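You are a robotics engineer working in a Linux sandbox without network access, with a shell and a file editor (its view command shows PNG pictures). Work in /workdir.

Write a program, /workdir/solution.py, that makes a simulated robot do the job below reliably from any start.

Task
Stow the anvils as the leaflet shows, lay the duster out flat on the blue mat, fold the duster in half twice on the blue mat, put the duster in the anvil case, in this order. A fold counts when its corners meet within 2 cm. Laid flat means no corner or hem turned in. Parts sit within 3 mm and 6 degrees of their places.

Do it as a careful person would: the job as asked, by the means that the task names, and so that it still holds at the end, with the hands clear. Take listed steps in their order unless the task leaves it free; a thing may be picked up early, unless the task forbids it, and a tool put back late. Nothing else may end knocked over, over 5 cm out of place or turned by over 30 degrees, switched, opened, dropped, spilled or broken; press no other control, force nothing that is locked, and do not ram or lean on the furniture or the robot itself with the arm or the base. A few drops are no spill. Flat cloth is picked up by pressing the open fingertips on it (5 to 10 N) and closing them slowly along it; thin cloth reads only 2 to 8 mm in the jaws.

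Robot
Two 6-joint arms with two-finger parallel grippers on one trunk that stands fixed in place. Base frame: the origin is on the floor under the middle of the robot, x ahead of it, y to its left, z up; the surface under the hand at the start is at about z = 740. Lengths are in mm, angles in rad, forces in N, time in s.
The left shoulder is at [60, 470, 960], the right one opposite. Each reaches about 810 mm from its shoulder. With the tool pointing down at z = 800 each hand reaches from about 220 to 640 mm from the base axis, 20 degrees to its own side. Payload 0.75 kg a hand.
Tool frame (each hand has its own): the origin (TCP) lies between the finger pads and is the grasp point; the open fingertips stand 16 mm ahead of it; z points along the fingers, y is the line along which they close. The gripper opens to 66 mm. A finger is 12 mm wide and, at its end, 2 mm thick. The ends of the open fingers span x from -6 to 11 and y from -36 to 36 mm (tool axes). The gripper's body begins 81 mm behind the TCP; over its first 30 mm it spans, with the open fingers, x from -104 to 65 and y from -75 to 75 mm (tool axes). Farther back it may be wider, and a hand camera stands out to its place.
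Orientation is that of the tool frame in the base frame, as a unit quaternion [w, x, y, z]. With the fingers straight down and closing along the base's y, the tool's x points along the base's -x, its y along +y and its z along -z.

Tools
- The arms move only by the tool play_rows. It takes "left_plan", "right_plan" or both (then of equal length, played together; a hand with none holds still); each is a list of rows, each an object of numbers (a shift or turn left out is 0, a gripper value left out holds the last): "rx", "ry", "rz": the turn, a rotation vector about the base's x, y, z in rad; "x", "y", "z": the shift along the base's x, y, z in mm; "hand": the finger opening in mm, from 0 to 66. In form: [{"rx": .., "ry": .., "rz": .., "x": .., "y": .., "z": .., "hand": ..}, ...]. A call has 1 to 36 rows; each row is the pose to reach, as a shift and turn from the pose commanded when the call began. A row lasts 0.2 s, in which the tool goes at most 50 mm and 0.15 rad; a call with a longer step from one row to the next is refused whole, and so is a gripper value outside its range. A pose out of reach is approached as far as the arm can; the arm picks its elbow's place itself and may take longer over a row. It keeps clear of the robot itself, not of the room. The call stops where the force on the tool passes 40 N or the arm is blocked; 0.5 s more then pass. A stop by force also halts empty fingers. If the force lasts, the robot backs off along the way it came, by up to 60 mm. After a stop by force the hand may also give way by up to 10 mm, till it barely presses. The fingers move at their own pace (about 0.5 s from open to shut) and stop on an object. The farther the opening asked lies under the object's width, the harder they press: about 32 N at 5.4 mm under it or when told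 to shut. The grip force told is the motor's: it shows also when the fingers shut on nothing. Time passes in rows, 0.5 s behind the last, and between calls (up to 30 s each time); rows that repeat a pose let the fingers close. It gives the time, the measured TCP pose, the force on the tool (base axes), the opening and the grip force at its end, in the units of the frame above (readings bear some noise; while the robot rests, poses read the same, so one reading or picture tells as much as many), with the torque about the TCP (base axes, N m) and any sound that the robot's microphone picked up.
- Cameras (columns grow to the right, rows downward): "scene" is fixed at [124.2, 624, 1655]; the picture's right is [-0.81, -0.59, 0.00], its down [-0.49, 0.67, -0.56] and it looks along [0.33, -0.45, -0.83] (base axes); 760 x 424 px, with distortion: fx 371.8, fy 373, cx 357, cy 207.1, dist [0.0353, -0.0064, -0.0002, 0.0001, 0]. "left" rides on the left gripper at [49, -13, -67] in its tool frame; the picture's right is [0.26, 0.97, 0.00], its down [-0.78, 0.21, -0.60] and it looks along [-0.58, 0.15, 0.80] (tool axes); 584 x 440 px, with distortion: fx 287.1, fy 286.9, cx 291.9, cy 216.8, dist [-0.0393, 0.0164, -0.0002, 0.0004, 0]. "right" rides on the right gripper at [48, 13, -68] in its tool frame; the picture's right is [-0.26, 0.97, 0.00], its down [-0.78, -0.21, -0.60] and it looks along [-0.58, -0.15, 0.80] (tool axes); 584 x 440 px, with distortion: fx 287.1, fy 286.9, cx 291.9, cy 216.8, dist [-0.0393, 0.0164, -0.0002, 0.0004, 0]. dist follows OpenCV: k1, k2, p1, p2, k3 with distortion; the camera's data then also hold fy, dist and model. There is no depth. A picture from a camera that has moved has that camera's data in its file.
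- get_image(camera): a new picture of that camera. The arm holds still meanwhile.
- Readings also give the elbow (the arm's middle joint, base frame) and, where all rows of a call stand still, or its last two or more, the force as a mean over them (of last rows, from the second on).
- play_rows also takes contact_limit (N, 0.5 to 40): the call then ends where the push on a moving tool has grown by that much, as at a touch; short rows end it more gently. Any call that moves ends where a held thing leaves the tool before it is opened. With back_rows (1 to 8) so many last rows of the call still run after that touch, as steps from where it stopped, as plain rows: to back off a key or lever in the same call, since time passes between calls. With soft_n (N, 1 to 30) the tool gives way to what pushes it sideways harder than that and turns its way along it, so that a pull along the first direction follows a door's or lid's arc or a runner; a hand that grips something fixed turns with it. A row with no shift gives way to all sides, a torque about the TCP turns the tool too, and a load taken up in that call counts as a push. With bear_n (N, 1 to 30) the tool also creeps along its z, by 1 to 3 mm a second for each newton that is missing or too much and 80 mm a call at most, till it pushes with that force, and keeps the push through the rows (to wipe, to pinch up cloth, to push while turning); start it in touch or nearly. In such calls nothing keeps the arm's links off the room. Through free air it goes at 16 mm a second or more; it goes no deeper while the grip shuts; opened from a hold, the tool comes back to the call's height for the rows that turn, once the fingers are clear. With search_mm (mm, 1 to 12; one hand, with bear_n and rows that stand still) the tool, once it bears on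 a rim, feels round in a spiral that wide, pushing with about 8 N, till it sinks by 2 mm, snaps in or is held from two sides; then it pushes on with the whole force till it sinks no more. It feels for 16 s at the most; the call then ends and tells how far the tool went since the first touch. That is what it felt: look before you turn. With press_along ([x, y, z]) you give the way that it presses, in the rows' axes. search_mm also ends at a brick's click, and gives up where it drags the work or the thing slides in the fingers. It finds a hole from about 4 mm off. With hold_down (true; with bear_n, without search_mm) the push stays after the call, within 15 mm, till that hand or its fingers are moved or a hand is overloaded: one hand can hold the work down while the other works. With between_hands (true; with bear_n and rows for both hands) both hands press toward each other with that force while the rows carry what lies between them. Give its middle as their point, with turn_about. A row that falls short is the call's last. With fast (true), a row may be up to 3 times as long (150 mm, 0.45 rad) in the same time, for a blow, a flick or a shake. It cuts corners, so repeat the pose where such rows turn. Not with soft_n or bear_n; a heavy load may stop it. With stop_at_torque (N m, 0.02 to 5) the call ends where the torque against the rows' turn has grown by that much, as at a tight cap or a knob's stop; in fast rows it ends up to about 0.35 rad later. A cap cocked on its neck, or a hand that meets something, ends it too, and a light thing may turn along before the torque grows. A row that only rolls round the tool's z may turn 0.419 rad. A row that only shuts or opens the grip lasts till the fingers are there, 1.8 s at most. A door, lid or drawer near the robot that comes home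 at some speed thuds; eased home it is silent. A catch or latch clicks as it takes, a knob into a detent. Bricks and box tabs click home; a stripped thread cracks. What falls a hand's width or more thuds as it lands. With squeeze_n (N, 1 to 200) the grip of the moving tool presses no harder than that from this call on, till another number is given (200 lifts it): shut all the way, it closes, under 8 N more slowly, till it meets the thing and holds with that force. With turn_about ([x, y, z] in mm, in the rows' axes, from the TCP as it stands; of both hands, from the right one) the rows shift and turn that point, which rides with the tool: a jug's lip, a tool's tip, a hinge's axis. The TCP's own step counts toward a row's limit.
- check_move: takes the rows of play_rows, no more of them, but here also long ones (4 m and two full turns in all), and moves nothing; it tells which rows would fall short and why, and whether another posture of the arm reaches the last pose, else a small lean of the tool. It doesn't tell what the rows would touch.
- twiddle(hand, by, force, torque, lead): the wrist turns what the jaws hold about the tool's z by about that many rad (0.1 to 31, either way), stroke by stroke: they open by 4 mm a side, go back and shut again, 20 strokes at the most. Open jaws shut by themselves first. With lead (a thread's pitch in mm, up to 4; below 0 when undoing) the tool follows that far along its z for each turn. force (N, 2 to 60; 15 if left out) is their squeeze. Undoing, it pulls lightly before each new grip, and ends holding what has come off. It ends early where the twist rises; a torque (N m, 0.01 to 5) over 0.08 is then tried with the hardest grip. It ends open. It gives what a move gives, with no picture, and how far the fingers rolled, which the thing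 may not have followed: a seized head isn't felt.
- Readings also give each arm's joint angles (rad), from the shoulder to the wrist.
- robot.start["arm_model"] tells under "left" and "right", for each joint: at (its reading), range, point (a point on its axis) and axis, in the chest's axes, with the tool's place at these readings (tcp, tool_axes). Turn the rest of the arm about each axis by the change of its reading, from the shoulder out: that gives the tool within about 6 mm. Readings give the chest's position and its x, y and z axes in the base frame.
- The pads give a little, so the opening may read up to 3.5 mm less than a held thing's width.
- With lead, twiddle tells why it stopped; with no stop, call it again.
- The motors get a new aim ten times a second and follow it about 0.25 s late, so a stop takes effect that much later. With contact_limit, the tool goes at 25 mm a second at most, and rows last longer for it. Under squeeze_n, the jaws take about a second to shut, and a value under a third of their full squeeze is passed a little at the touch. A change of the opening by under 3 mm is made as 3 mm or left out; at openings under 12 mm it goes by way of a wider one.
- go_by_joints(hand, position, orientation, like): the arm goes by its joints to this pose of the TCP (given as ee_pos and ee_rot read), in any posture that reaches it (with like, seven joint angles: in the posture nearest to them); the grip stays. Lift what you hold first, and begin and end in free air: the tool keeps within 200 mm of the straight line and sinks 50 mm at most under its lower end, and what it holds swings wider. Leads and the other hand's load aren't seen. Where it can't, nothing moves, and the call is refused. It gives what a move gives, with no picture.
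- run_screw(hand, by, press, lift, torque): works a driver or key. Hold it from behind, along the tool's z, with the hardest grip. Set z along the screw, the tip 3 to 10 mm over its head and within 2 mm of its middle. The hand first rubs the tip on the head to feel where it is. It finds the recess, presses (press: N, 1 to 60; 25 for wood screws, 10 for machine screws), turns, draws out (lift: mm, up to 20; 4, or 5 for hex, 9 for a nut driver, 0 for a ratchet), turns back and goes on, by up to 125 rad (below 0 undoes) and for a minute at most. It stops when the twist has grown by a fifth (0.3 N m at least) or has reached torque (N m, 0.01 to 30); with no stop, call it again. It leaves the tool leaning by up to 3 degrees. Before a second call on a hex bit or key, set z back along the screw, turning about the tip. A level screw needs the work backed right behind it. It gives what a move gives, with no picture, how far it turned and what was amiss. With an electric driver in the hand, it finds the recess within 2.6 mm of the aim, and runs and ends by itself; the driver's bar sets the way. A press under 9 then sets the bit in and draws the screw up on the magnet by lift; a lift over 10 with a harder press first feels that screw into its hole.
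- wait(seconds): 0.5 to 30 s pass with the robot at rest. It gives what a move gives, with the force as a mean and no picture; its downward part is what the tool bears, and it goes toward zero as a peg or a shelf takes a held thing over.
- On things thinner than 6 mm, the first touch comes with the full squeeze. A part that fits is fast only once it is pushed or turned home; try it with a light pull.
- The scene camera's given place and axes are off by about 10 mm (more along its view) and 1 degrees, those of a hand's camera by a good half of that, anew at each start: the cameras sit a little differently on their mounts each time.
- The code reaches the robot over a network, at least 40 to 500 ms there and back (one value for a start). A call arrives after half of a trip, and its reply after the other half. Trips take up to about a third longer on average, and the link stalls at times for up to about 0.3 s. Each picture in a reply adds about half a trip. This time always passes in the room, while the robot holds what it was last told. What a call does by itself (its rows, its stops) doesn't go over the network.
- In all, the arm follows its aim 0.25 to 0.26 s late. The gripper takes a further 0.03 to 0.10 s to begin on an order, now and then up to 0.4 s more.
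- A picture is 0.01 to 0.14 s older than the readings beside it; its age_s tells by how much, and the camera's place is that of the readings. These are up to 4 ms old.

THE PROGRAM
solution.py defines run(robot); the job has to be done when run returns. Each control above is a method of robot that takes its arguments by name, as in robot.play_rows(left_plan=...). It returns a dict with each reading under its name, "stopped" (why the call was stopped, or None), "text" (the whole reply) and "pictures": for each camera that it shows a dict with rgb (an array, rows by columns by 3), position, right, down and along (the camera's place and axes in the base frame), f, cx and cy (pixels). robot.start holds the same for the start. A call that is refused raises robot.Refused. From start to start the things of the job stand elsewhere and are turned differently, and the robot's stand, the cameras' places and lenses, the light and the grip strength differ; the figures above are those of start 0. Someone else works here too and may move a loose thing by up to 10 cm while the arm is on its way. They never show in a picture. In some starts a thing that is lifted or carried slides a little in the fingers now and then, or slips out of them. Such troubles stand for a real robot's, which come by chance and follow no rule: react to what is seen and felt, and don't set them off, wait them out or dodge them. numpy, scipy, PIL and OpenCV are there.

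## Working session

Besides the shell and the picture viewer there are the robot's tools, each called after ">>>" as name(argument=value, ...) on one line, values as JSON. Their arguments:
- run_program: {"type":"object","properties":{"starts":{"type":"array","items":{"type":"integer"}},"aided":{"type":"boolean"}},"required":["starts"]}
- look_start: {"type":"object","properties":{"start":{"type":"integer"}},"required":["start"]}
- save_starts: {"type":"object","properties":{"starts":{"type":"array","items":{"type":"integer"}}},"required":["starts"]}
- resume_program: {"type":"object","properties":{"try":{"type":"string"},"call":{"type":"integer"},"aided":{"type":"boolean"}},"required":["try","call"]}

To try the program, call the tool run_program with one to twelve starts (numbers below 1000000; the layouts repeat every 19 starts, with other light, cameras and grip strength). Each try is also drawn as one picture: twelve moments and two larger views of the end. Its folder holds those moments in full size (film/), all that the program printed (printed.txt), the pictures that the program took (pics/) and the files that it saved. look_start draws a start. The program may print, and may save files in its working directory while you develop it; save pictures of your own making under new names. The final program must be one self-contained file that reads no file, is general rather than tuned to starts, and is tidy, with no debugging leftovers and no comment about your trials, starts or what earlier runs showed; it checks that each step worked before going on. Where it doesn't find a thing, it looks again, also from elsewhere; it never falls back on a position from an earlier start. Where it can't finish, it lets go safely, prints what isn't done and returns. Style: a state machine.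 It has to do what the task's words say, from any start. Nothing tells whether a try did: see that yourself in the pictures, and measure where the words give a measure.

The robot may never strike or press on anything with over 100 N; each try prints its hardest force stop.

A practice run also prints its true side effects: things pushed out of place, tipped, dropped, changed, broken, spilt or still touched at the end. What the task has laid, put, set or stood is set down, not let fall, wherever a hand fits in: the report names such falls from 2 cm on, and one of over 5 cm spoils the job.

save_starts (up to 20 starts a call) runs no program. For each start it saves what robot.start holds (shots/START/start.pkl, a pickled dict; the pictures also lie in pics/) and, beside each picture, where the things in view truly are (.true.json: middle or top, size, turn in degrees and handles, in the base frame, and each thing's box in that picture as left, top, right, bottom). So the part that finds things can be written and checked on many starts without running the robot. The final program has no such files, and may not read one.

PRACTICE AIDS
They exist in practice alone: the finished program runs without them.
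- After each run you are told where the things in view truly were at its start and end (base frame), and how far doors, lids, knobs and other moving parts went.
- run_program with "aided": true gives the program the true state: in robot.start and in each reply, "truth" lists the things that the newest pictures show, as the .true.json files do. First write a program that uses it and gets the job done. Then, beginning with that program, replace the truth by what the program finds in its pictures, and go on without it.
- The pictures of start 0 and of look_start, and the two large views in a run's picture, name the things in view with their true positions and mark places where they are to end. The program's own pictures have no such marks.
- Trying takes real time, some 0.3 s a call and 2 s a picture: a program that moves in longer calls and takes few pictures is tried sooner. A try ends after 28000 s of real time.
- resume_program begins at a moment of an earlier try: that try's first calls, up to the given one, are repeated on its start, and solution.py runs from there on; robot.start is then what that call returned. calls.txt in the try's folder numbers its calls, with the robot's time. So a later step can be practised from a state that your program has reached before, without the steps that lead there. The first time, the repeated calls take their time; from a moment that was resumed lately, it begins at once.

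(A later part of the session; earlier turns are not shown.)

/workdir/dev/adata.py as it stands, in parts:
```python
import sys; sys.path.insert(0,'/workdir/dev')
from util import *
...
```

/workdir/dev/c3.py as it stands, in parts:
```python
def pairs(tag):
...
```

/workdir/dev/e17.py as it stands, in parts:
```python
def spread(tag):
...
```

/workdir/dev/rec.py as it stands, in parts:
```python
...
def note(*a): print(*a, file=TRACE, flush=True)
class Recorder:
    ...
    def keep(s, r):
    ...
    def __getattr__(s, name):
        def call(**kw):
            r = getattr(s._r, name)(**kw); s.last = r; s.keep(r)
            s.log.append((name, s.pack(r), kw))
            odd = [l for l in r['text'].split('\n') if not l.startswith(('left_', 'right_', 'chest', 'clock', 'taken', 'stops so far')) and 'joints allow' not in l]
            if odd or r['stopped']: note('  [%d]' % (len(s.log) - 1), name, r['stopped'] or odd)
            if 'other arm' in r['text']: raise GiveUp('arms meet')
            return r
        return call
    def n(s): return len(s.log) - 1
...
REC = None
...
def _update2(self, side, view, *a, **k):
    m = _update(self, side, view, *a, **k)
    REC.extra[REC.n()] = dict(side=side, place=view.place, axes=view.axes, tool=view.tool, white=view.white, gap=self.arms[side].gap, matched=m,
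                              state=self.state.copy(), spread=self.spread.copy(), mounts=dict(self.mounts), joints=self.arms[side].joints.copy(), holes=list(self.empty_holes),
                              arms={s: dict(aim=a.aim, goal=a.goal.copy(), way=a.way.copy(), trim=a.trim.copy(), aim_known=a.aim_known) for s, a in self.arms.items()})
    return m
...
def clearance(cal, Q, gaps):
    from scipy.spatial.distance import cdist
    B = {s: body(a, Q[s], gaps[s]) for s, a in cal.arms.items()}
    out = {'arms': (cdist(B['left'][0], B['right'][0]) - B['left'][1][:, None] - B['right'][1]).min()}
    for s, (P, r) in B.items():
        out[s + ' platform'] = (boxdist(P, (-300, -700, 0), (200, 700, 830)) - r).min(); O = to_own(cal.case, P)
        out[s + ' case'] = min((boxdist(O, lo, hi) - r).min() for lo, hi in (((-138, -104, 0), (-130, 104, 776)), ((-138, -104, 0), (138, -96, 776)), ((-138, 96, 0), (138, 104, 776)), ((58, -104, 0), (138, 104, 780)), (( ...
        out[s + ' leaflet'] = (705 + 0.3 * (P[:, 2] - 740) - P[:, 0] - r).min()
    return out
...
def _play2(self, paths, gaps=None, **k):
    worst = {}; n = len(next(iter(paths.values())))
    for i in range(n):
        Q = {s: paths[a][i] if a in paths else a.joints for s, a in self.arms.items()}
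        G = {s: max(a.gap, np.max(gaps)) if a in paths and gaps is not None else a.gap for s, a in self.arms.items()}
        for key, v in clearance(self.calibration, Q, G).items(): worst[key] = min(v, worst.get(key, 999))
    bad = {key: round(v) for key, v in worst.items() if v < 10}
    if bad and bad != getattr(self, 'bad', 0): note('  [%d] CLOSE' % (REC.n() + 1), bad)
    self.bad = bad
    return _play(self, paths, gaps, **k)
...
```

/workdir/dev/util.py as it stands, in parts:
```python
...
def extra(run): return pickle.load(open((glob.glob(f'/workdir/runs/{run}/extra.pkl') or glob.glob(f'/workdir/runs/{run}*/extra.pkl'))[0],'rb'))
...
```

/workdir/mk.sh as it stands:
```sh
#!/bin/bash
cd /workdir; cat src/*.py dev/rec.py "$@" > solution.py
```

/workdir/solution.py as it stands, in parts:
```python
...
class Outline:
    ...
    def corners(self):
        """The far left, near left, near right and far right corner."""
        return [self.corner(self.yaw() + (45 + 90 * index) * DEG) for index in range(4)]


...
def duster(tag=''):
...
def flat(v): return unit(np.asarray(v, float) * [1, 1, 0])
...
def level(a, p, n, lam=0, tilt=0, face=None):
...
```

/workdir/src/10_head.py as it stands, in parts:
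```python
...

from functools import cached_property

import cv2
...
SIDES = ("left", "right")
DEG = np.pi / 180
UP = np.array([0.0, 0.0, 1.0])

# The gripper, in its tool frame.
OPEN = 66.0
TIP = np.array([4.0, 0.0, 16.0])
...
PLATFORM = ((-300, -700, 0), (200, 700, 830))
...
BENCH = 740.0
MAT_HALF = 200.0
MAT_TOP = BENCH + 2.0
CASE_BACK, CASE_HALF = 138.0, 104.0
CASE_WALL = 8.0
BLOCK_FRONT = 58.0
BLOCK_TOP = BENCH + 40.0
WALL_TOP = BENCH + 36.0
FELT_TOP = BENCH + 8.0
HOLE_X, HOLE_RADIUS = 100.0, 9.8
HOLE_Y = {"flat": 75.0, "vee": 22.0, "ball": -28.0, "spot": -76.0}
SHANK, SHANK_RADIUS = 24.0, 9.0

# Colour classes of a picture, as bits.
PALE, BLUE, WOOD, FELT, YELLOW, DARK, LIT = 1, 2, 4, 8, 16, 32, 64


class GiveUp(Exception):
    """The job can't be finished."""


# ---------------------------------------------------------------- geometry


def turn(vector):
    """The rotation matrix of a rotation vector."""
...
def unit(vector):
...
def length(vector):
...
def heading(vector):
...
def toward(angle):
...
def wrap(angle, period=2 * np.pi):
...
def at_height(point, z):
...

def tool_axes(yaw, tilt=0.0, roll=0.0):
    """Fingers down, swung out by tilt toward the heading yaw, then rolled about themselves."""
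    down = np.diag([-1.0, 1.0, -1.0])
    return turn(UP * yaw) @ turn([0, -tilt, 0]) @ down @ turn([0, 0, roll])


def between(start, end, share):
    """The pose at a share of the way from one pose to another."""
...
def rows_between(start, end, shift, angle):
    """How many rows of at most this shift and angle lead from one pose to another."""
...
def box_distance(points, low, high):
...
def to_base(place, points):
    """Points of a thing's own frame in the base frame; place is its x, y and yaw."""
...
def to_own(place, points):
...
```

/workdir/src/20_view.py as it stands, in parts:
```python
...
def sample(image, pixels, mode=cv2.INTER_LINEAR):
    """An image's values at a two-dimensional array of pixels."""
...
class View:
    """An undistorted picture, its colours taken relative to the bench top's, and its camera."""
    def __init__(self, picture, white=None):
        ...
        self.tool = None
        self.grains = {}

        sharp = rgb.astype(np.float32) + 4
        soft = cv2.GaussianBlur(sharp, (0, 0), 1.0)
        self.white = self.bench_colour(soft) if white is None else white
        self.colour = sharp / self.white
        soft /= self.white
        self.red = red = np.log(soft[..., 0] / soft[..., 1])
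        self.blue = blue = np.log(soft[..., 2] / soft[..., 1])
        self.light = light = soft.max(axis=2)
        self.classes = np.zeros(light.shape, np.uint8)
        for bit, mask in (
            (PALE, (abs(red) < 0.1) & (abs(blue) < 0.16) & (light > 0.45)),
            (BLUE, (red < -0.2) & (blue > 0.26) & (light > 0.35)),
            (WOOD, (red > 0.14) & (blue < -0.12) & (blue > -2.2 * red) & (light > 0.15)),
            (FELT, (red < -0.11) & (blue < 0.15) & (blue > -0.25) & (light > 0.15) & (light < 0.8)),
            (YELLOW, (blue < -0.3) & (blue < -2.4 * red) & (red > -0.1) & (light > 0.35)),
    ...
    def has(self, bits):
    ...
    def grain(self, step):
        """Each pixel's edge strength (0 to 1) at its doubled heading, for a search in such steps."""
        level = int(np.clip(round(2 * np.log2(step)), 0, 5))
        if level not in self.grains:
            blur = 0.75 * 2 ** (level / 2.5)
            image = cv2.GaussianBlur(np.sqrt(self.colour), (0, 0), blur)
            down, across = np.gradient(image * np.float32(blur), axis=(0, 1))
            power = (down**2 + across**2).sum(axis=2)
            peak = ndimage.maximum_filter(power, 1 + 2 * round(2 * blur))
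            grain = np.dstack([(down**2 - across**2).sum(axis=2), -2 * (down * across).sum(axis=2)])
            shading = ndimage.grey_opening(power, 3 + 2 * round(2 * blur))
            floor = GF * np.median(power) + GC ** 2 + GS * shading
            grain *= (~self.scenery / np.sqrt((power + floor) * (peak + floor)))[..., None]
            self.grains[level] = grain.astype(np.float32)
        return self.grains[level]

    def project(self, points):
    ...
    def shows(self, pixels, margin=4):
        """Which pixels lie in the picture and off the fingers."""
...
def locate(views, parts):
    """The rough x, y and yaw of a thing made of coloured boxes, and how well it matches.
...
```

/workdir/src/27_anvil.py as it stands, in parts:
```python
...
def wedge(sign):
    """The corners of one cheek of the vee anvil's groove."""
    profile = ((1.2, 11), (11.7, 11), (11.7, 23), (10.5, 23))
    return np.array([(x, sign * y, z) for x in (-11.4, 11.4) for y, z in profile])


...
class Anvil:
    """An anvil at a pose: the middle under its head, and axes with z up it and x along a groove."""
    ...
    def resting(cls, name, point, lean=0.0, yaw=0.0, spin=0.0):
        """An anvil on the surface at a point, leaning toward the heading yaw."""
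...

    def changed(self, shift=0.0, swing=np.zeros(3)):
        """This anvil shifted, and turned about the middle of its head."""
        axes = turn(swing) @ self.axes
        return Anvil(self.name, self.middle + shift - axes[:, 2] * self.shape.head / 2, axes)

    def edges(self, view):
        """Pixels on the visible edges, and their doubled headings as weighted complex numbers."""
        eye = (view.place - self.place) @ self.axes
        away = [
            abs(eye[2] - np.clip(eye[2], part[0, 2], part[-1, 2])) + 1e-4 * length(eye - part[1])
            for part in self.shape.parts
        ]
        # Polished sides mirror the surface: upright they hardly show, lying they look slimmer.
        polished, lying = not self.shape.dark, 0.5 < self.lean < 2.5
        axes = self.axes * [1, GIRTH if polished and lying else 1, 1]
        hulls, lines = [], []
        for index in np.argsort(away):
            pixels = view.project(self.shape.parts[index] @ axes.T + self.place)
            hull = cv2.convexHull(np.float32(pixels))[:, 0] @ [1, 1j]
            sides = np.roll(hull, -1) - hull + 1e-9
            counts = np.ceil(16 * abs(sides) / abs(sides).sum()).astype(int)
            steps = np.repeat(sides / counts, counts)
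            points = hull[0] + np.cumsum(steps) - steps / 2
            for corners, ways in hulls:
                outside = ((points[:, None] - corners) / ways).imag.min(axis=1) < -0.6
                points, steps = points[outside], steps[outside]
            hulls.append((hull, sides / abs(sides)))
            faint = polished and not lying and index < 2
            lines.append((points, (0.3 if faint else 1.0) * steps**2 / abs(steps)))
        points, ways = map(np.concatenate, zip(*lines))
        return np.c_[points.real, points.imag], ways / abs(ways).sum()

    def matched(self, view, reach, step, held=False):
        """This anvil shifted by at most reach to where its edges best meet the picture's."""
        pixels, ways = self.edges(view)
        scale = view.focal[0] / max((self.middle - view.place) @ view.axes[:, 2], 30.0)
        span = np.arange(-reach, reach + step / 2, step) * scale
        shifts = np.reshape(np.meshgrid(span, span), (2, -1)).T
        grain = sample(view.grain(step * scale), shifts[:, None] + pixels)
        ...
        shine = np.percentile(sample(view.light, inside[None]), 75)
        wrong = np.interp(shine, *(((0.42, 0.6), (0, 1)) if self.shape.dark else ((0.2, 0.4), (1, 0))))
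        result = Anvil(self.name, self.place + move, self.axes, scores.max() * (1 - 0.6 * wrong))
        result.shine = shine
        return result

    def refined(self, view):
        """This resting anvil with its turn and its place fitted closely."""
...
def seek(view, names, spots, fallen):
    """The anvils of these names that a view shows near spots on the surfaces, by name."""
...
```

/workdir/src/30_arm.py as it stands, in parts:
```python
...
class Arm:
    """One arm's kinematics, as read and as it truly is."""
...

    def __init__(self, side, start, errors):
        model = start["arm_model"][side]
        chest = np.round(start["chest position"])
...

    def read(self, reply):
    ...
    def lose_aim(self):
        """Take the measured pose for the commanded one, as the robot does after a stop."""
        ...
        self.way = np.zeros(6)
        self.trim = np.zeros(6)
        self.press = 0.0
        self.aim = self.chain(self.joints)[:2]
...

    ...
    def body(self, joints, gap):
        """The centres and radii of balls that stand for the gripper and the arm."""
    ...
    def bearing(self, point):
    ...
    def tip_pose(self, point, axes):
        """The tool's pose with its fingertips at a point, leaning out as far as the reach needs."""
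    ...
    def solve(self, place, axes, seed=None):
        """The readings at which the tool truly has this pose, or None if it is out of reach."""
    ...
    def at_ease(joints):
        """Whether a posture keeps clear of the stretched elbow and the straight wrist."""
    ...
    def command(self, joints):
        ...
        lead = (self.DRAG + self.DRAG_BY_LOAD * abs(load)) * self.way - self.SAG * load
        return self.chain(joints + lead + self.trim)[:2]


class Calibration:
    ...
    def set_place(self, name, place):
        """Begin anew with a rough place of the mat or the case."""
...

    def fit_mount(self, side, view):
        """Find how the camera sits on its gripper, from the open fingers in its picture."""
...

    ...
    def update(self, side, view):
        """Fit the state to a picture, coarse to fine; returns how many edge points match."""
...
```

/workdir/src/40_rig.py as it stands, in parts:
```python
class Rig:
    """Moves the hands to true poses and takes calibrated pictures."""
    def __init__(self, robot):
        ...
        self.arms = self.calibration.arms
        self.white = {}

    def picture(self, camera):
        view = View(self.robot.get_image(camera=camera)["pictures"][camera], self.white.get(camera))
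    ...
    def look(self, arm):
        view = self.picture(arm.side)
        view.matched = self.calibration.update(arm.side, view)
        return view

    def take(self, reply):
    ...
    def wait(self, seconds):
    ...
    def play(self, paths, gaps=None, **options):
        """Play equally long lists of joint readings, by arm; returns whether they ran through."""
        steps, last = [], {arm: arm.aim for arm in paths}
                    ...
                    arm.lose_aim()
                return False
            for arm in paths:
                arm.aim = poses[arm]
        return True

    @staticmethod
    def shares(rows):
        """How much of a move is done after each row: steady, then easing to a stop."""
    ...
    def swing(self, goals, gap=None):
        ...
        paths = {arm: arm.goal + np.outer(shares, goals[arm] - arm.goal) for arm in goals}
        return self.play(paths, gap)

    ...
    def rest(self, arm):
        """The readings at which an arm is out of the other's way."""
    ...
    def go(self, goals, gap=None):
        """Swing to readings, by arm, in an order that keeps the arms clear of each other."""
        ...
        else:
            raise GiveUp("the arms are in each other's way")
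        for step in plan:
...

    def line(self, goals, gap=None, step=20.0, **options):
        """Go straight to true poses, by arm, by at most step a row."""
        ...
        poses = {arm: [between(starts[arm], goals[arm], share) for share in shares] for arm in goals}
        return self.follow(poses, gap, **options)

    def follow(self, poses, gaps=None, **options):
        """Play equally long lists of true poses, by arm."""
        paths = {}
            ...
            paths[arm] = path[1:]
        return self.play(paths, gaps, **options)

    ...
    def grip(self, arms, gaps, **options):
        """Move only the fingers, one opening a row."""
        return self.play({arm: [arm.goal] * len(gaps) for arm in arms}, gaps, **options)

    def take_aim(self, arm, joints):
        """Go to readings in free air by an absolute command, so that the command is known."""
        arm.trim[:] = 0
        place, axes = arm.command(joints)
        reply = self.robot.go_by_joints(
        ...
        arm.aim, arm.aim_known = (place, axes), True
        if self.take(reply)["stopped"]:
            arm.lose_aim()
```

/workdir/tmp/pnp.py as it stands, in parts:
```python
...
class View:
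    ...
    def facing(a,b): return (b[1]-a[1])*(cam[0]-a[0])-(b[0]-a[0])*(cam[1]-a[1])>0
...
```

```bash
cd /workdir && mkdir -p old && cp -r src old/src1 && python - <<'E'
import re
def sub(f,*pairs):
    s=open(f).read()
    for a,b in zip(pairs[::2],pairs[1::2]):
        assert a in s,(f,a); s=s.replace(a,b)
    open(f,'w').write(s)
sub('src/10_head.py',
'''  Arm  ''','''  Outline      the duster's outline from above, pieced together from views
  Anvil        an anvil's shape at a pose, which can be fitted to the edges in a view
  Arm  ''',
'''SHANK, SHANK_RADIUS = 24.0, 9.0
''','''SHANK, SHANK_RADIUS = 24.0, 9.0
CLOTH = 283.0
# The bench's front edge and right end, from the middle of the mat.
BENCH_FRONT, BENCH_RIGHT = -230.0, -452.0
''',
'''    """The job can't be finished."""
''','''    """The job can't be finished."""


class Hitch(Exception):
    """A step went wrong, and can be tried again after letting go and looking."""
''',
'''def tool_axes(''','''def level(vector):
    """A vector's level direction."""
    return unit(at_height(vector, 0))


def moved(holds, shift):
    """Poses, by arm, all shifted alike."""
    return {arm: (point + shift, axes) for arm, (point, axes) in holds.items()}


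def tool_axes(''',
'''def tool_axes(yaw, tilt=0.0, roll=0.0):
    """Fingers down, swung out by tilt toward the heading yaw, then rolled about themselves."""
    down = np.diag([-1.0, 1.0, -1.0])
    return turn(UP * yaw) @ turn([0, -tilt, 0]) @ down @ turn([0, 0, roll])
''','''def tool_axes(yaw, tilt=0.0):
    """Fingers down, swung out by tilt toward the heading yaw, and closing across it."""
    return turn(UP * yaw) @ turn([0, -tilt, 0]) @ np.diag([-1.0, 1.0, -1.0])
''')
sub('src/20_view.py','GF * np.median(power) + GC ** 2 + GS * shading','0.008**2 + 3 * np.median(power) + 6 * shading',
'''        level = int(np.clip(round(2 * np.log2(step)), 0, 5))
        if level not in self.grains:
            blur = 0.75 * 2 ** (level / 2.5)
''','''        blur = 0.75 * 2 ** (min(max(round(2 * np.log2(step)), 0), 5) / 2.5)
        if blur not in self.grains:
''','self.grains[level]','self.grains[blur]',
'''        self.red = red =''','''        red =''','''        self.blue = blue =''','''        blue =''')
sub('src/27_anvil.py','GIRTH','0.88',
'''        wrong = np.interp(shine, *(((0.42, 0.6), (0, 1)) if self.shape.dark else ((0.2, 0.4), (1, 0))))
        result = Anvil(self.name, self.place + move, self.axes, scores.max() * (1 - 0.6 * wrong))
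        result.shine = shine
        return result
''','''        wrong = np.clip((shine - 0.42 if self.shape.dark else 0.4 - shine) / 0.2, 0, 1)
        return Anvil(self.name, self.place + move, self.axes, scores.max() * (1 - 0.6 * wrong))
''',
'''    def changed(''','''    def carried(self, start, end):
        """This anvil after the tool that holds it has gone from one pose to another."""
        swing = end[1] @ start[1].T
        return Anvil(self.name, end[0] + swing @ (self.place - start[0]), swing @ self.axes)

    def changed(''')
sub('src/40_rig.py',
'''        view.matched = self.calibration.update''','''        self.matched = self.calibration.update''',
'''        self.white = {}
''','''        self.white = {}
        self.matched = 0
''',
'''by arm; returns whether they ran through."""''','''by arm."""''',
'''                return False
            for arm in paths:
                arm.aim = poses[arm]
        return True
''','''                raise Hitch(reply["stopped"] or "a move fell short")
            for arm in paths:
                arm.aim = poses[arm]
''','return self.play(paths, gap)','self.play(paths, gap)','return self.follow(','self.follow(','return self.play(paths, gaps,','self.play(paths, gaps,','return self.play({arm','self.play({arm',
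'raise GiveUp(','raise Hitch(',
'''        if self.take(reply)["stopped"]:
            arm.lose_aim()
''','''        if self.take(reply)["stopped"]:
            arm.lose_aim()

    def reach(self, holds, gap=None):
        """Swing to holds, by arm. A hold is a point for the fingertips and the tool's axes."""
        goals = {arm: arm.solve(*arm.tip_pose(*hold)) for arm, hold in holds.items()}
        if any(joints is None for joints in goals.values()):
            raise Hitch("a hold is out of reach")
        self.go(goals, gap)

    def park(self, *arms):
        goals = {arm: self.rest(arm) for arm in arms}
        if any(abs(arm.goal - joints).max() > 0.01 for arm, joints in goals.items()):
            self.go(goals, OPEN)

    def carry(self, *stages, step=20.0, gap=None):
        """Lead the fingertips through a list of holds, from the first, at which they are."""
        legs = [
            1e-6 + max(rows_between(start[arm], end[arm], step, 0.09) for arm in start)
            for start, end in zip(stages, stages[1:])
        ]
        ends, poses = np.cumsum(legs), {arm: [] for arm in stages[0]}
        for done in self.shares(ends[-1]) * ends[-1]:
            leg = min(np.searchsorted(ends, done), len(legs) - 1)
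            share = 1 - (ends[leg] - done) / legs[leg]
            for arm, path in poses.items():
                path.append(arm.tip_pose(*between(stages[leg][arm], stages[leg + 1][arm], share)))
        self.follow(poses, gap)

    def rise(self, arms, height, step=20.0):
        """Move the hands straight up; a stretched arm leans its tool to do so."""
        holds = {}
        for arm in arms:
            arm.press = 0.0
            place, axes = arm.pose(arm.goal)
            holds[arm] = (place + axes @ TIP, axes)
        self.carry(holds, moved(holds, UP * height), step=step)

    def touch(self, holds, force):
        """Lower the fingertips to holds on a surface, till they press on it with this force."""

        def pose(arm, height):
            return arm.tip_pose(*moved(holds, UP * height)[arm])

        for arm in holds:
            arm.press = 2.0
        self.line({arm: pose(arm, 2.0) for arm in holds}, step=10)
        for height in (1.0, 0.0, -1.0, -2.0, -3.0):
            lacks = {arm: force + Arm.FRICTION - arm.force[2] for arm in holds}
            weak = [arm for arm in holds if lacks[arm] > 1]
            if not weak:
                break
            for arm in weak:
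                arm.press += min(lacks[arm], force + 2)
            self.follow({arm: [pose(arm, height)] for arm in weak})
''')
s=open('src/40_rig.py').read(); s=re.sub(r'    def settle\(.*?(?=    def grip)','',s,flags=re.S); open('src/40_rig.py','w').write(s)
sub('src/30_arm.py','''        self.trim = np.zeros(6)
''','',' + self.trim','','''
    def __init__(self, side, start, errors):''','''    # What the joints' friction adds to the upward force that is read on the way down.
    FRICTION = 3.5

    def __init__(self, side, start, errors):''',
'''    def fit_mount(''','''    def mat_depth(self, points):
        """How far points lie inside the mat's edge."""
        return MAT_HALF - abs(to_own(self.mat, points)[..., :2]).max(axis=-1)

    def surface(self, points):
        """The height of the bench, the mat or the case under points."""
        x, y, _ = np.moveaxis(to_own(self.case, points), -1, 0)
        in_case = (abs(x) < CASE_BACK) & (abs(y) < CASE_HALF)
        areas = [in_case & (x > BLOCK_FRONT), in_case, self.mat_depth(points) > 0]
        return np.select(areas, [BLOCK_TOP, FELT_TOP, MAT_TOP], BENCH)

    def fit_mount(''')
sub('src/40_rig.py','''        arm.trim[:] = 0
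''','')
sub('dev/rec.py',' trim=a.trim.copy(),','')
E
cat > src/25_outline.py <<'E'
class Outline:
    """The duster's outline on a level surface, pieced together from views on a 1 mm grid."""

    def __init__(self, mat, z):
        spans = np.arange(BENCH_FRONT - 6, 290), np.arange(BENCH_RIGHT, 480), [z]
        self.grid = to_base(mat, np.dstack(np.meshgrid(*spans)))
        self.cloth = np.zeros(self.grid.shape[:2], bool)
        self.range = np.full(self.cloth.shape, np.inf)
        self.points, self.hidden, self.area = np.zeros((0, 3)), np.zeros(0, bool), 0.0

    def add(self, view):
        """Take from a view the cells that no view has shown from about as near."""
        pixels = view.project(self.grid)
        distance = length(self.grid - view.place)
        fresh = view.shows(pixels) & (distance < 0.7 * self.range)
        yellow = sample(ndimage.binary_opening(view.has(YELLOW)).astype(np.float32), pixels)
        self.cloth[fresh], self.range[fresh] = yellow[fresh] > 0.5, distance[fresh]
        mask = cv2.morphologyEx(self.cloth.astype(np.uint8), cv2.MORPH_CLOSE, np.ones((3, 3)))
        loops = cv2.findContours(mask, cv2.RETR_EXTERNAL, cv2.CHAIN_APPROX_NONE)[0]
        if loops:
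            loop = max(loops, key=cv2.contourArea)
            cells = loop[:, 0, 1], loop[:, 0, 0]
            self.points, self.area = self.grid[cells], cv2.contourArea(loop)
            self.ranges = ndimage.minimum_filter(self.range, 5)[cells]
            self.hidden = ndimage.maximum_filter(np.isinf(self.range), 5)[cells]
        return self

    def middle(self):
        return (self.points.min(axis=0) + self.points.max(axis=0)) / 2

    def yaw(self):
        return wrap(cv2.minAreaRect(np.float32(self.points[:, :2]))[2] * DEG, np.pi / 2)

    def depth(self, point):
        """How far a point lies inside the outline."""
        return cv2.pointPolygonTest(np.float32(self.points[::3, :2]), point[:2].tolist(), True)

    def corner(self, way):
        """The corner that lies farthest along a way, with what the picture's blur takes off it."""
        out = self.points @ way
        tip = out > out.max() - 1.5
        if self.hidden[tip].any():
            raise Hitch("a corner of the duster is hidden")
        return self.points[tip].mean(axis=0) + way * (1.0 + self.ranges[tip].mean() / 250)

    def corners(self):
        """The far left, near left, near right and far right corner."""
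        angles = self.yaw() + np.arange(45, 360, 90) * DEG
        return np.array([self.corner(toward(angle)) for angle in angles])

    def edge(self, point, way):
        """Where the line through a point leaves the outline along a way."""
        offsets = self.points[~self.hidden] - point
        on_line = abs(offsets @ np.cross(way, UP)) < 8
        if not on_line.any():
            raise Hitch("an edge of the duster is hidden")
        return point + way * (offsets[on_line] @ way).max()


E
cat > src/50_anvilwork.py <<'E'
# ---------------------------------------------------------------- stowing the anvils


class AnvilStates:
    """The states that stow the anvils, with the left hand. Each returns the next state."""

    # Where the hand looks for anvils, in the case's frame; the first three cover their usual places.
    LOOKOUTS = (
        (-235, -40), (-235, 110), (-145, 190), (-200, -170), (-110, 0), (-240, 250),
        (-60, 200), (-90, -170), (-250, 30), (-160, 290),
    )  # fmt: skip
    # How far above the underside of each head the fingertips take hold; the vee is held by its cheeks.
    GRIP_HEIGHT = {"flat": 4.5, "vee": 13.5, "ball": 4.0, "spot": 4.0}
    CARRY_HEIGHT = BLOCK_TOP + 62
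    STEEPEST_TILT = 56 * DEG

    def __init__(self, rig, then):
        self.rig, self.then = rig, then
        self.arm, self.places = rig.arms["left"], rig.calibration
        self.loose = self.places.empty_holes
        self.sightings = {}
        self.held = None
        self.lookouts = []
        self.plan_search()

    # Looking.

    def plan_search(self, around=None):
        """List places to look from, with whether to look for a fallen anvil too."""
        points = [to_base(self.places.case, (x, y, 940.0)) for x, y in self.LOOKOUTS]
        first = [(point, False) for point in points[:3]]
        if around is not None:
            above = np.array([np.clip(around[0] - 45, 275, 520), around[1] + 10, 915.0])
            points.sort(key=lambda point: length(point - above))
            first = [(above, True)]
        self.lookouts = first + [(point, True) for point in points]

    def busy_spots(self, view):
        """Points on bench, mat and felt near which a view shows short edges."""
        spans = np.arange(-264, 90, 1.5), np.arange(-260, 330, 1.5), [0.0]
        grid = to_base(self.places.case, np.dstack(np.meshgrid(*spans)))
        grid[..., 2] = self.places.surface(grid)
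        heads, height = grid + UP * 28, view.place[2] - BENCH - 30
        pixels = view.project(heads)
        shown = view.shows(pixels) & (length(heads - view.place) < 1.45 * height + 40)
        edged = shown & (length(sample(view.grain(1.5 * view.focal[0] / height), pixels)) > 0.35)
        busy = shown & (ndimage.uniform_filter(1.0 * edged, 33) > 0.03) & (grid[..., 2] < BLOCK_TOP)
        return list(grid[4::16, ::16][busy[4::16, ::16]])

    def sight(self, fallen, also_at=()):
        """Note the loose anvils that the hand's camera shows now."""
        view = self.rig.look(self.arm)
        spots = self.busy_spots(view) + list(also_at)
        for name, anvil in seek(view, self.loose, spots, self.loose[:1] * fallen).items():
            if anvil.score > (0.26 if anvil.lean < 0.1 else 0.2):
                self.sightings[name] = anvil

    def look_at_held(self):
        """The held anvil as it sits in the fingers now, which may have let it slide."""
        view = self.rig.look(self.arm)
        anvil = expected = self.held.carried(ORIGIN, view.tool)
        ray, axle = unit(anvil.middle - view.place), view.tool[1][:, 1]
        for depths, pitches, reach, step in (
            (np.arange(-6, 11, 2), np.arange(-16, 17, 4), 9, 0.9),
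            (np.arange(-2, 2.1, 1), np.arange(-3, 3.1, 1.5), 2, 0.3),
        ):
            tries = (anvil.changed(ray * by, axle * pitch * DEG) for by in depths for pitch in pitches)
            anvil = max(
                (each.matched(view, reach, step, held=True) for each in tries),
                key=lambda each: each.score - 0.25 * length(each.axes[:, 2] - expected.axes[:, 2]),
            )
        if anvil.score > 0.14:
            self.held = anvil.carried(view.tool, ORIGIN)

    # Planning.

    def seat(self, name):
        """An anvil as the leaflet shows it in the case."""
        hole = to_base(self.places.case, (HOLE_X, HOLE_Y[name], BLOCK_TOP))
        return Anvil(name, hole, turn(UP * self.places.case[2]))

    def posture_at_hole(self, name):
        """The tool's yaw and the least tilt with which it reaches an anvil's hole."""
        above = self.seat(name).place + UP * 40
        yaw = self.places.case[2] if name == "vee" else self.arm.bearing(above)
        tilts = np.arange(8, 40) * DEG
        spares = [self.arm.spare(above, tool_axes(yaw, tilt)) for tilt in tilts]
        return yaw, np.interp(14, spares, tilts)

    def distance_to_things(self, points):
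        """How far points are from the case and from the anvils other than the one in turn."""
        own = to_own(self.places.case, points)
        distances = [box_distance(own, *box) for box in CASE_BOXES]
        others = [self.sightings[name] for name in self.loose[1:] if name in self.sightings]
        for anvil in others + [self.seat(name) for name in HOLE_Y if name not in self.loose]:
            own = (points - anvil.place) @ anvil.axes
            beyond = own[:, 2] - np.clip(own[:, 2], -SHANK, anvil.shape.points[:, 2].max())
            distances.append(np.hypot(np.maximum(length(own[:, :2]) - anvil.shape.radius, 0), beyond))
        return np.min(distances, axis=0)

    def room(self, pose, gap):
        """How much room the hand has at a pose; below 0 if it can't be there."""
        joints = self.arm.solve(*pose)
        if not Arm.at_ease(joints) or self.arm.solve(pose[0] + UP * 100, pose[1], joints) is None:
            return -1.0
        points, radii = self.arm.body(joints, gap)
        to_platform = (box_distance(points, *PLATFORM) - radii).min()
        return min(to_platform / 2 - 4, (self.distance_to_things(points) - radii).min() - 3)

    def grasp_pose(self, anvil, axes):
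        """The tool's pose with the middle of its pads on the anvil's head."""
        if anvil.lean > 0.1:
            ground = self.places.surface(anvil.middle)
            tip = anvil.middle + 6 * axes[:, 2]
            tip[2] = max(tip[2], ground + 7)
        else:
            tip = anvil.place + at_height(6 * axes[:, 2], self.GRIP_HEIGHT[anvil.name])
        return tip - axes @ TIP, axes

    def plan_grasp(self, anvil):
        """The tool's axes and opening that leave most room and suit what comes next."""
        wanted, tilt = self.posture_at_hole(anvil.name)
        yaws, tilts = np.arange(-110, 70, 10) * DEG, [tilt]
        if anvil.lean > 0.1:
            tilt = max(self.STEEPEST_TILT - anvil.lean - 4 * DEG, -38 * DEG)
            tilts = [tilt, 0.0, 20 * DEG]
            if anvil.lean < 3:
                wanted = heading(anvil.axes[:, 2])
                yaws = [wanted, wanted + np.pi]
        elif anvil.name == "vee":
            yaws = heading(anvil.axes[:, 0]) + np.array([0, np.pi])
        options = []
        for yaw, lean, margin in product(yaws, tilts, (22, 12)):
            axes, gap = tool_axes(yaw, lean), 2 * anvil.shape.radius + margin
            room = self.room(self.grasp_pose(anvil, axes), gap)
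            if room > 0:
                unwanted = 5 * abs(wrap(yaw - wanted)) + 50 * abs(lean - tilt)
                options.append((min(room, 18) + 0.55 * margin - unwanted, axes, gap))
        if not options:
            raise GiveUp(f"the hand has no room to take the {anvil.name} anvil")
        return max(options, key=lambda option: option[0])[1:]

    def plan_set_down(self, lean):
        """The tool's pose that sets the held anvil down with this lean, where there is room."""
        own = self.held.axes[:, 2]
        tilt = wrap(np.arctan2(-own[0], -own[2]) - lean)
        options = []
        for x, y, swing in product(range(-180, -29, 50), range(-200, 251, 50), (-0.6, 0.0, 0.6)):
            point = to_base(self.places.case, (x, y, 0.0))
            point[2] = self.places.surface(point)
            yaw = self.arm.bearing(point) + swing + np.pi / 2 * (lean < 0)
            axes = tool_axes(yaw, tilt)
            anvil = self.held.carried(ORIGIN, (np.zeros(3), axes))
            place = Anvil.resting(anvil.name, point, anvil.lean).place - anvil.place
            space = self.distance_to_things(point[None] + UP * 20)[0] - 45
            spare = 60 if lean == 0 else 470 - self.arm.distance(point)
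            room = min(self.room((place, axes), OPEN), space, spare, 25)
            options.append((room - 0.02 * abs(self.arm.distance(point) - 430), (place, axes)))
        room, pose = max(options, key=lambda option: option[0])
        if room < 0:
            raise GiveUp("there is no room to set the anvil down")
        return pose

    # Moving.

    def lift(self):
        """Raise the held anvil till it is clear of the other things."""
        place, axes = self.arm.pose(self.arm.goal)
        height = self.CARRY_HEIGHT - self.held.carried(ORIGIN, (place, axes)).place[2]
        self.rig.line({self.arm: (place + UP * height, axes)}, step=14)
        if self.arm.gap < 12:
            raise Hitch("the anvil has left the fingers")

    def release(self, margin):
        self.rig.grip([self.arm], [min(self.arm.gap + margin, OPEN)] * 2)
        self.held = None
        self.rig.rise([self.arm], 64, step=14)

    def set_down(self):
        """Set the held anvil down on a free place, as nearly upright as this grip allows."""
        arm, rig = self.arm, self.rig
        self.lift()
        self.look_at_held()
        own = self.held.axes[:, 2]
        needed = np.arctan2(-own[0], -own[2])
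        lean = 0.0 if -0.7 < needed < self.STEEPEST_TILT else np.sign(needed) * np.pi / 2
        place, axes = self.plan_set_down(lean)
        rig.go({arm: arm.solve(place + UP * 100, axes)})
        rig.line({arm: (place + UP * 10, axes)}, step=14)
        rig.line({arm: (place - UP, axes)}, step=3)
        where = self.held.carried(ORIGIN, arm.pose()).middle
        self.release(20)
        self.plan_search(where)

    def let_go(self):
        """Free the hand after a hitch; returns the state to go on with."""
        if self.held is not None and self.arm.gap > 12:
            self.set_down()
        else:
            self.held = None
            self.plan_search(self.arm.tip())
            self.rig.rise([self.arm], max(875 - self.arm.tip()[2], 5))
        return self.find_anvil

    # The states.

    def find_anvil(self):
        if not self.loose:
            return self.check_case
        first_round = len(self.loose) == len(HOLE_Y)
        while self.loose[0] not in self.sightings or (
            first_round and self.lookouts and not self.lookouts[0][1]
        ):
            if not self.lookouts:
                raise GiveUp(f"the {self.loose[0]} anvil is nowhere to be seen")
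            point, fallen = self.lookouts.pop(0)
            self.rig.reach({self.arm: (point, tool_axes(-0.26, -0.2))}, OPEN)
            self.sight(fallen)
        return self.pick_anvil

    def pick_anvil(self):
        arm, rig, name = self.arm, self.rig, self.loose[0]
        known = self.sightings.pop(name)
        axes, gap = self.plan_grasp(known)
        place, _ = self.grasp_pose(known, axes)
        rig.go({arm: arm.solve(place + UP * 100, axes)}, OPEN)
        rig.line({arm: (place + UP * 40, axes)})
        self.sight(known.lean > 0.1, [at_height(known.place, self.places.surface(known.place))])
        anvil = self.sightings.get(name)
        if anvil is None or not anvil.agrees_with(known):
            rig.rise([arm], 60)
            return self.find_anvil
        del self.sightings[name]
        rig.line({arm: self.grasp_pose(anvil, axes)}, gap, step=10)
        view = rig.look(arm)
        anvil = anvil.matched(view, 8, 0.5)
        if anvil.score < 0.15:
            raise Hitch(f"the {name} anvil is not between the fingers")
        rig.grip([arm], [0, 0])
        self.held = anvil.carried(view.tool, ORIGIN).centred()
        width = 2 * (VEE_HALF if name == "vee" and anvil.lean < 0.1 else anvil.shape.radius)
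        if not -4 < arm.gap - width < 1.5:
            self.release(gap - arm.gap)
            raise Hitch(f"the {name} anvil sits badly in the fingers")
        return self.insert_anvil if anvil.lean < 0.1 else self.right_anvil

    def right_anvil(self):
        self.set_down()
        return self.find_anvil

    def insert_anvil(self):
        arm, rig, name = self.arm, self.rig, self.loose[0]
        posture = tool_axes(*self.posture_at_hole(name))

        def over_hole(height):
            axes = turn(np.cross(posture @ self.held.axes[:, 2], UP)) @ posture
            return {arm: (self.seat(name).place + UP * height - axes @ self.held.place, axes)}

        def height():
            return self.held.carried(ORIGIN, arm.pose()).place[2] - BLOCK_TOP

        self.lift()
        rig.line(over_hole(self.CARRY_HEIGHT - BLOCK_TOP), step=25)
        rig.line(over_hole(SHANK + 13), step=10)
        self.look_at_held()
        rig.line(over_hole(SHANK + 5), step=4)
        rig.line(over_hole(SHANK - 9), step=3)
        if height() > SHANK - 4.5:
            with suppress(Hitch):  # the search always ends with a stop
                rig.play({arm: [arm.goal] * 3}, bear_n=5, search_mm=5, press_along=[0, 0, -1])
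            arm.lose_aim()
            if height() > SHANK - 4.5:
                raise Hitch(f"the {name} anvil doesn't enter its hole")
        rig.line(over_hole(0.0), step=4)
        self.release(10)
        self.loose.remove(name)
        return self.check_anvil if self.loose else self.check_case

    def check_anvil(self):
        return self.check_seats(list(HOLE_Y)[: list(HOLE_Y).index(self.loose[0])][-1:])

    def check_case(self):
        return self.check_seats(HOLE_Y)

    def check_seats(self, names):
        """Look whether these anvils sit home; one that doesn't is loose again."""
        view = self.rig.look(self.arm)
        self.plan_search()
        for name in names:
            for back in (None, 45, 25):
                if back is not None:
                    point = self.seat(name).place + (-back, 10, 75)
                    self.rig.reach({self.arm: (point, tool_axes(-0.26))}, OPEN)
                    view = self.rig.look(self.arm)
                seat = self.seat(name)
                anvil = seat.refined(view)
                twist = abs(wrap(heading(anvil.axes[:, 0]) - self.places.case[2], np.pi))
                if anvil.score > 0.22 and length(anvil.place - seat.place) < 2.5 and twist < 5 * DEG:
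                    break
            else:
                self.loose.insert(0, name)
                self.plan_search(seat.place)
                if anvil.score > 0.22:
                    self.sightings[name] = anvil
                break
        return self.find_anvil if self.loose else self.then


E
python - <<'E'
def sub(f,*pairs):
    s=open(f).read()
    for a,b in zip(pairs[::2],pairs[1::2]):
        assert a in s,(f,a); s=s.replace(a,b)
    open(f,'w').write(s)
open('/workdir/dev/ed.py','w').write('''def sub(f,*pairs):
    import glob; f=(glob.glob('/workdir/src/'+f+'*') or [f])[0]
    s=open(f).read()
    for a,b in zip(pairs[::2],pairs[1::2]):
        assert a in s,(f,a); s=s.replace(a,b)
    open(f,'w').write(s)
def put(f,name,text):
    """replace a method or function by name"""
    import glob,re; f=(glob.glob('/workdir/src/'+f+'*') or [f])[0]; s=open(f).read()
    m=re.search(r'^( *)def '+name+r'\\(.*?\\n(?=\\n+ {0,%d}\\S|\\n*\\Z)'%(len(re.search(r'^( *)def '+name+r'\\(',s,re.M).group(1))),s,re.M|re.S)
    open(f,'w').write(s[:m.start()]+text.strip('\\n')+'\\n'*bool(text)+s[m.end()+(not text):])
''')
sub('/workdir/src/10_head.py','from functools import cached_property\n','from collections import Counter\nfrom contextlib import suppress\nfrom functools import cached_property\nfrom itertools import product\n',
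'UP = np.array([0.0, 0.0, 1.0])\n','UP = np.array([0.0, 0.0, 1.0])\nORIGIN = (np.zeros(3), np.eye(3))\n',
'SHANK, SHANK_RADIUS = 24.0, 9.0\n','''CASE_BOXES = (
    ((-CASE_BACK, -CASE_HALF, 0), (CASE_WALL - CASE_BACK, CASE_HALF, WALL_TOP)),
    ((-CASE_BACK, -CASE_HALF, 0), (CASE_BACK, CASE_WALL - CASE_HALF, WALL_TOP)),
    ((-CASE_BACK, CASE_HALF - CASE_WALL, 0), (CASE_BACK, CASE_HALF, WALL_TOP)),
    ((BLOCK_FRONT, -CASE_HALF, 0), (CASE_BACK, CASE_HALF, BLOCK_TOP)),
)
SHANK, SHANK_RADIUS, VEE_HALF = 24.0, 9.0, 11.7
''')
sub('/workdir/src/27_anvil.py','(11.7, 11), (11.7, 23)','(VEE_HALF, 11), (VEE_HALF, 23)','''    def edges(self''','''    def centred(self):
        """This anvil, given in the tool's frame, as the shut fingers set it straight."""
        axis = self.axes[:, 2]
        return self.changed(self.middle * [0, -1, 0], np.cross(axis, unit(axis * [1, 0, 1])))

    def agrees_with(self, other):
        along, _, up = (self.axes * other.axes).sum(axis=0)
        same_groove = abs(along) > 0.98 or self.lean > 0.1
        return length(self.middle - other.middle) < 9 and up > 0.96 and same_groove

    def edges(self''')
E
cat > src/60_duster.py <<'E'
# ---------------------------------------------------------------- the duster


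def pinch_hold(arm, point, across, facing, tilt=0.0, lean=0.0):
    """A hold that closes along across, with both tips on the cloth, tilted as far as reach needs.

    Of the two ways to turn the hand it takes the one nearer to the heading facing. With lean,
    the finger ahead along across stands higher than the other.
    """
    yaw = facing + wrap(heading(across) + np.pi / 2 - facing, np.pi)
    options = [(each, 0.0) for each in np.arange(tilt, 34 * DEG, DEG)]
    options += [(34 * DEG, share) for share in np.linspace(0, 1, 21)]
    for each, share in options:
        axes = turn(np.cross(across, UP) * lean) @ tool_axes(yaw, each)
        axes = turn(UP * share * wrap(arm.bearing(point) - yaw)) @ axes
        if arm.spare(point, axes) > 0 or tilt < 0:
            break
    return point, axes


def fold_line(firsts, seconds):
    """A point on the line that best mirrors some corners onto others, and the way across it."""
    firsts, seconds = np.array(firsts), np.array(seconds)
    middle = (firsts + seconds).mean(axis=0) / 2

    def miss(across):
        return (length(firsts - 2 * np.outer((firsts - middle) @ across, across) - seconds) ** 2).sum()

    angles = heading((seconds - firsts).sum(axis=0)) + np.linspace(-0.1, 0.1, 81)
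    return middle, min(map(toward, angles), key=miss)


class DusterStates:
    """The states that lay out, fold and stow the duster. Each returns the next state."""

    # A towed cloth swings round like a trailer; this is its radius of gyration under friction.
    GYRATION = 108.0

    def __init__(self, rig, then):
        self.rig, self.then = rig, then
        self.left, self.right = (rig.arms[side] for side in SIDES)
        self.places = rig.calibration
        mat = self.places.mat
        # Off the robot's middle, where one arm can reach past the other.
        self.goal = np.array([mat[0] - 38, np.copysign(np.clip(abs(mat[1]), 60, 85), mat[1]), 0.0])
        self.middle = to_base(mat, (-20, -MAT_HALF - 60, MAT_TOP))
        self.outline = None
        self.stage = self.check_flat
        self.tows = 0
        self.holds = {}

    # Looking.

    def survey(self, z=MAT_TOP + 1, height=313.0):
        """Look at the duster from as many places as it takes to see all of its outline."""
        arm, other = (self.left, self.right) if self.middle[1] > -30 else (self.right, self.left)
        self.rig.park(other)
        outline, targets = Outline(self.places.mat, z), [self.middle]
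        elsewhere = [to_base(self.places.mat, (0, y, z)) for y in (-300, 0, 150 * arm.sign)]
        for _ in range(6):
            point = at_height(targets[-1] + (-0.39 * height, 10 * arm.sign, 0), MAT_TOP + height)
            point[:2] = np.clip(point[0], 270, 480), arm.sign * max(arm.sign * point[1], -40)
            self.rig.reach({arm: (point, tool_axes(-0.26 * arm.sign, -0.06))}, OPEN)
            outline.add(self.rig.look(arm))
            unseen = outline.points[outline.hidden] if outline.area > 4000 else np.array(elsewhere)
            if not len(unseen):
                break
            targets.append(unseen[cdist(unseen, targets).min(axis=1).argmax()])
        if outline.area < 4000:
            raise GiveUp("the duster is nowhere to be seen")
        self.outline, self.middle = outline, outline.middle()
        return outline.corners()

    def glance(self, arm, z=MAT_TOP + 1):
        """The part of the outline that a hand sees from just above its hold."""
        outline = Outline(self.places.mat, z).add(self.rig.look(arm))
        if outline.area < 1000:
            raise Hitch("the duster is not under the hand")
        return outline

    def place(self):
        """The open duster's x, y and yaw, from its left hem."""
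        far, near = self.outline.corners()[:2]
        along = level(far - near)
        return np.r_[((far + near) / 2 + np.cross(along, UP) * CLOTH / 2)[:2], heading(along)]

    # Moving.

    def stroke(self, arm, start, end, step=10.0):
        """Slide the cloth under the shut fingertips from one point to another."""
        start, end = at_height(start, MAT_TOP), at_height(end, MAT_TOP)
        trailing = -6 * DEG if arm.distance(end) > arm.distance(start) else 6 * DEG
        holds = {arm: (start, tool_axes(arm.bearing(start) - 0.3 * arm.sign, trailing))}
        self.rig.park(self.left if arm is self.right else self.right)
        self.rig.reach(moved(holds, UP * 50), 0)
        self.rig.touch(holds, 3.0)
        self.rig.carry(holds, moved(holds, end - start + 5 * unit(end - start)), step=step)
        self.rig.rise(holds, 50)

    def pinch(self, holds):
        """Press the open fingertips on the cloth and shut them."""
        self.rig.touch(holds, 5.0)
        self.rig.grip(holds, [0, 0])
        self.take_hold(holds)

    def take_hold(self, holds):
        self.holds = holds
        for arm in holds:
            arm.press = 0.0
        self.check_hold()

    def check_hold(self):
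        if any(arm.gap < 0.8 for arm in self.holds):
            raise Hitch("the fingers hold no cloth")

    def release(self, gap=40.0):
        arms, self.holds = list(self.holds), {}
        self.rig.grip(arms, [gap])
        self.rig.rise(arms, 60)

    def drape(self, end, way):
        """Lift the held line till both halves hang, and sweep it along a way down to a point."""
        holds = self.holds
        first, second = (point for point, _ in holds.values())
        swing = turn(UP * wrap(heading(way) + np.pi / 2 - heading(first - second), np.pi))
        last = {
            arm: (at_height(end + swing @ (point - (first + second) / 2), MAT_TOP), swing @ axes)
            for arm, (point, axes) in holds.items()
        }
        sweep = ((165, 146), (135, 116), (85, 72), (35, 30), (0, 9))
        stages = [moved(last, UP * height - way * back) for back, height in sweep]
        self.rig.carry(holds, moved(holds, UP * 140), stages[0])
        self.rig.wait(1.0)
        self.check_hold()
        self.rig.carry(*stages, step=12)
        self.middle = at_height(end - way * CLOTH / 4, MAT_TOP)
        self.release()

    def let_go(self):
        """Lay back what is held after a hitch; returns the state to go on with."""
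        holding = {arm: hold for arm, hold in self.holds.items() if arm.gap > 0.8}
        if holding:
            self.rig.line({arm: arm.tip_pose(*hold) for arm, hold in moved(self.holds, UP * 8).items()})
        if self.holds:
            self.release()
        low = [arm for arm in (self.left, self.right) if arm.tip()[2] < MAT_TOP + 45]
        if low:
            self.rig.rise(low, 60)
        return self.stage

    # Laying it flat.

    def plan_tow(self, place):
        """The arm and the stroke, begun on the mat, that bring the duster nearest to its goal."""
        goal, options = self.goal, []
        limit = max(abs(place[2]) + 10 * DEG, 15 * DEG)
        for quarter, inset, share in product(range(4), (24, 8), np.linspace(-1, 1, 41)):
            aside = share * (CLOTH / 2 - inset - 3)
            own = turn(UP * quarter * np.pi / 2) @ (aside, CLOTH / 2 - inset, 0)
            start = to_base(place, own)
            full, way = length(to_base(goal, own) - start), unit(to_base(goal, own) - start)
            pulls = unit(start - at_height(place, 0)) @ way > (0.3 if full > 40 else -0.1)
            if not pulls or self.places.mat_depth(start) < 7 or self.outline.depth(start) < 5:
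                continue
            for arm in (self.left, self.right):
                yaw, end = place[2], start
                while length(end - start) < full and abs(yaw) < limit:
                    if arm.distance(end + 5 * way) > np.clip(arm.distance(end), 590, 700):
                        break
                    lever = np.cross(turn(UP * yaw) @ own, way)[2]
                    yaw, end = yaw + 5 * lever / (own @ own + self.GYRATION**2), end + 5 * way
                if length(end - start) >= min(full, 40):
                    short = length(end - to_base((*goal[:2], yaw), own))
                    cost = 0.4 * short + 300 * abs(yaw - goal[2]) - 0.6 * inset + 0.02 * abs(aside)
                    options.append((cost, arm, start, end))
        if not options:
            raise GiveUp("the duster lies out of reach")
        return min(options, key=lambda option: option[0])[1:]

    def lift_onto_mat(self, corner, along, shift):
        """Take the left hem near a corner and carry it over the mat's edge."""
        arm, inward = self.right, np.cross(along, UP) * np.sign(along[0])

        def hold():
            point = at_height(corner + 14 * inward + 30 * along, BENCH + 1)
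            return {arm: pinch_hold(arm, point, inward, arm.bearing(point), lean=2.5 * DEG)}

        self.rig.reach(moved(hold(), UP * 60), 40)
        corner = self.glance(arm).corner(unit(-inward - along))
        holds = hold()
        self.pinch(holds)
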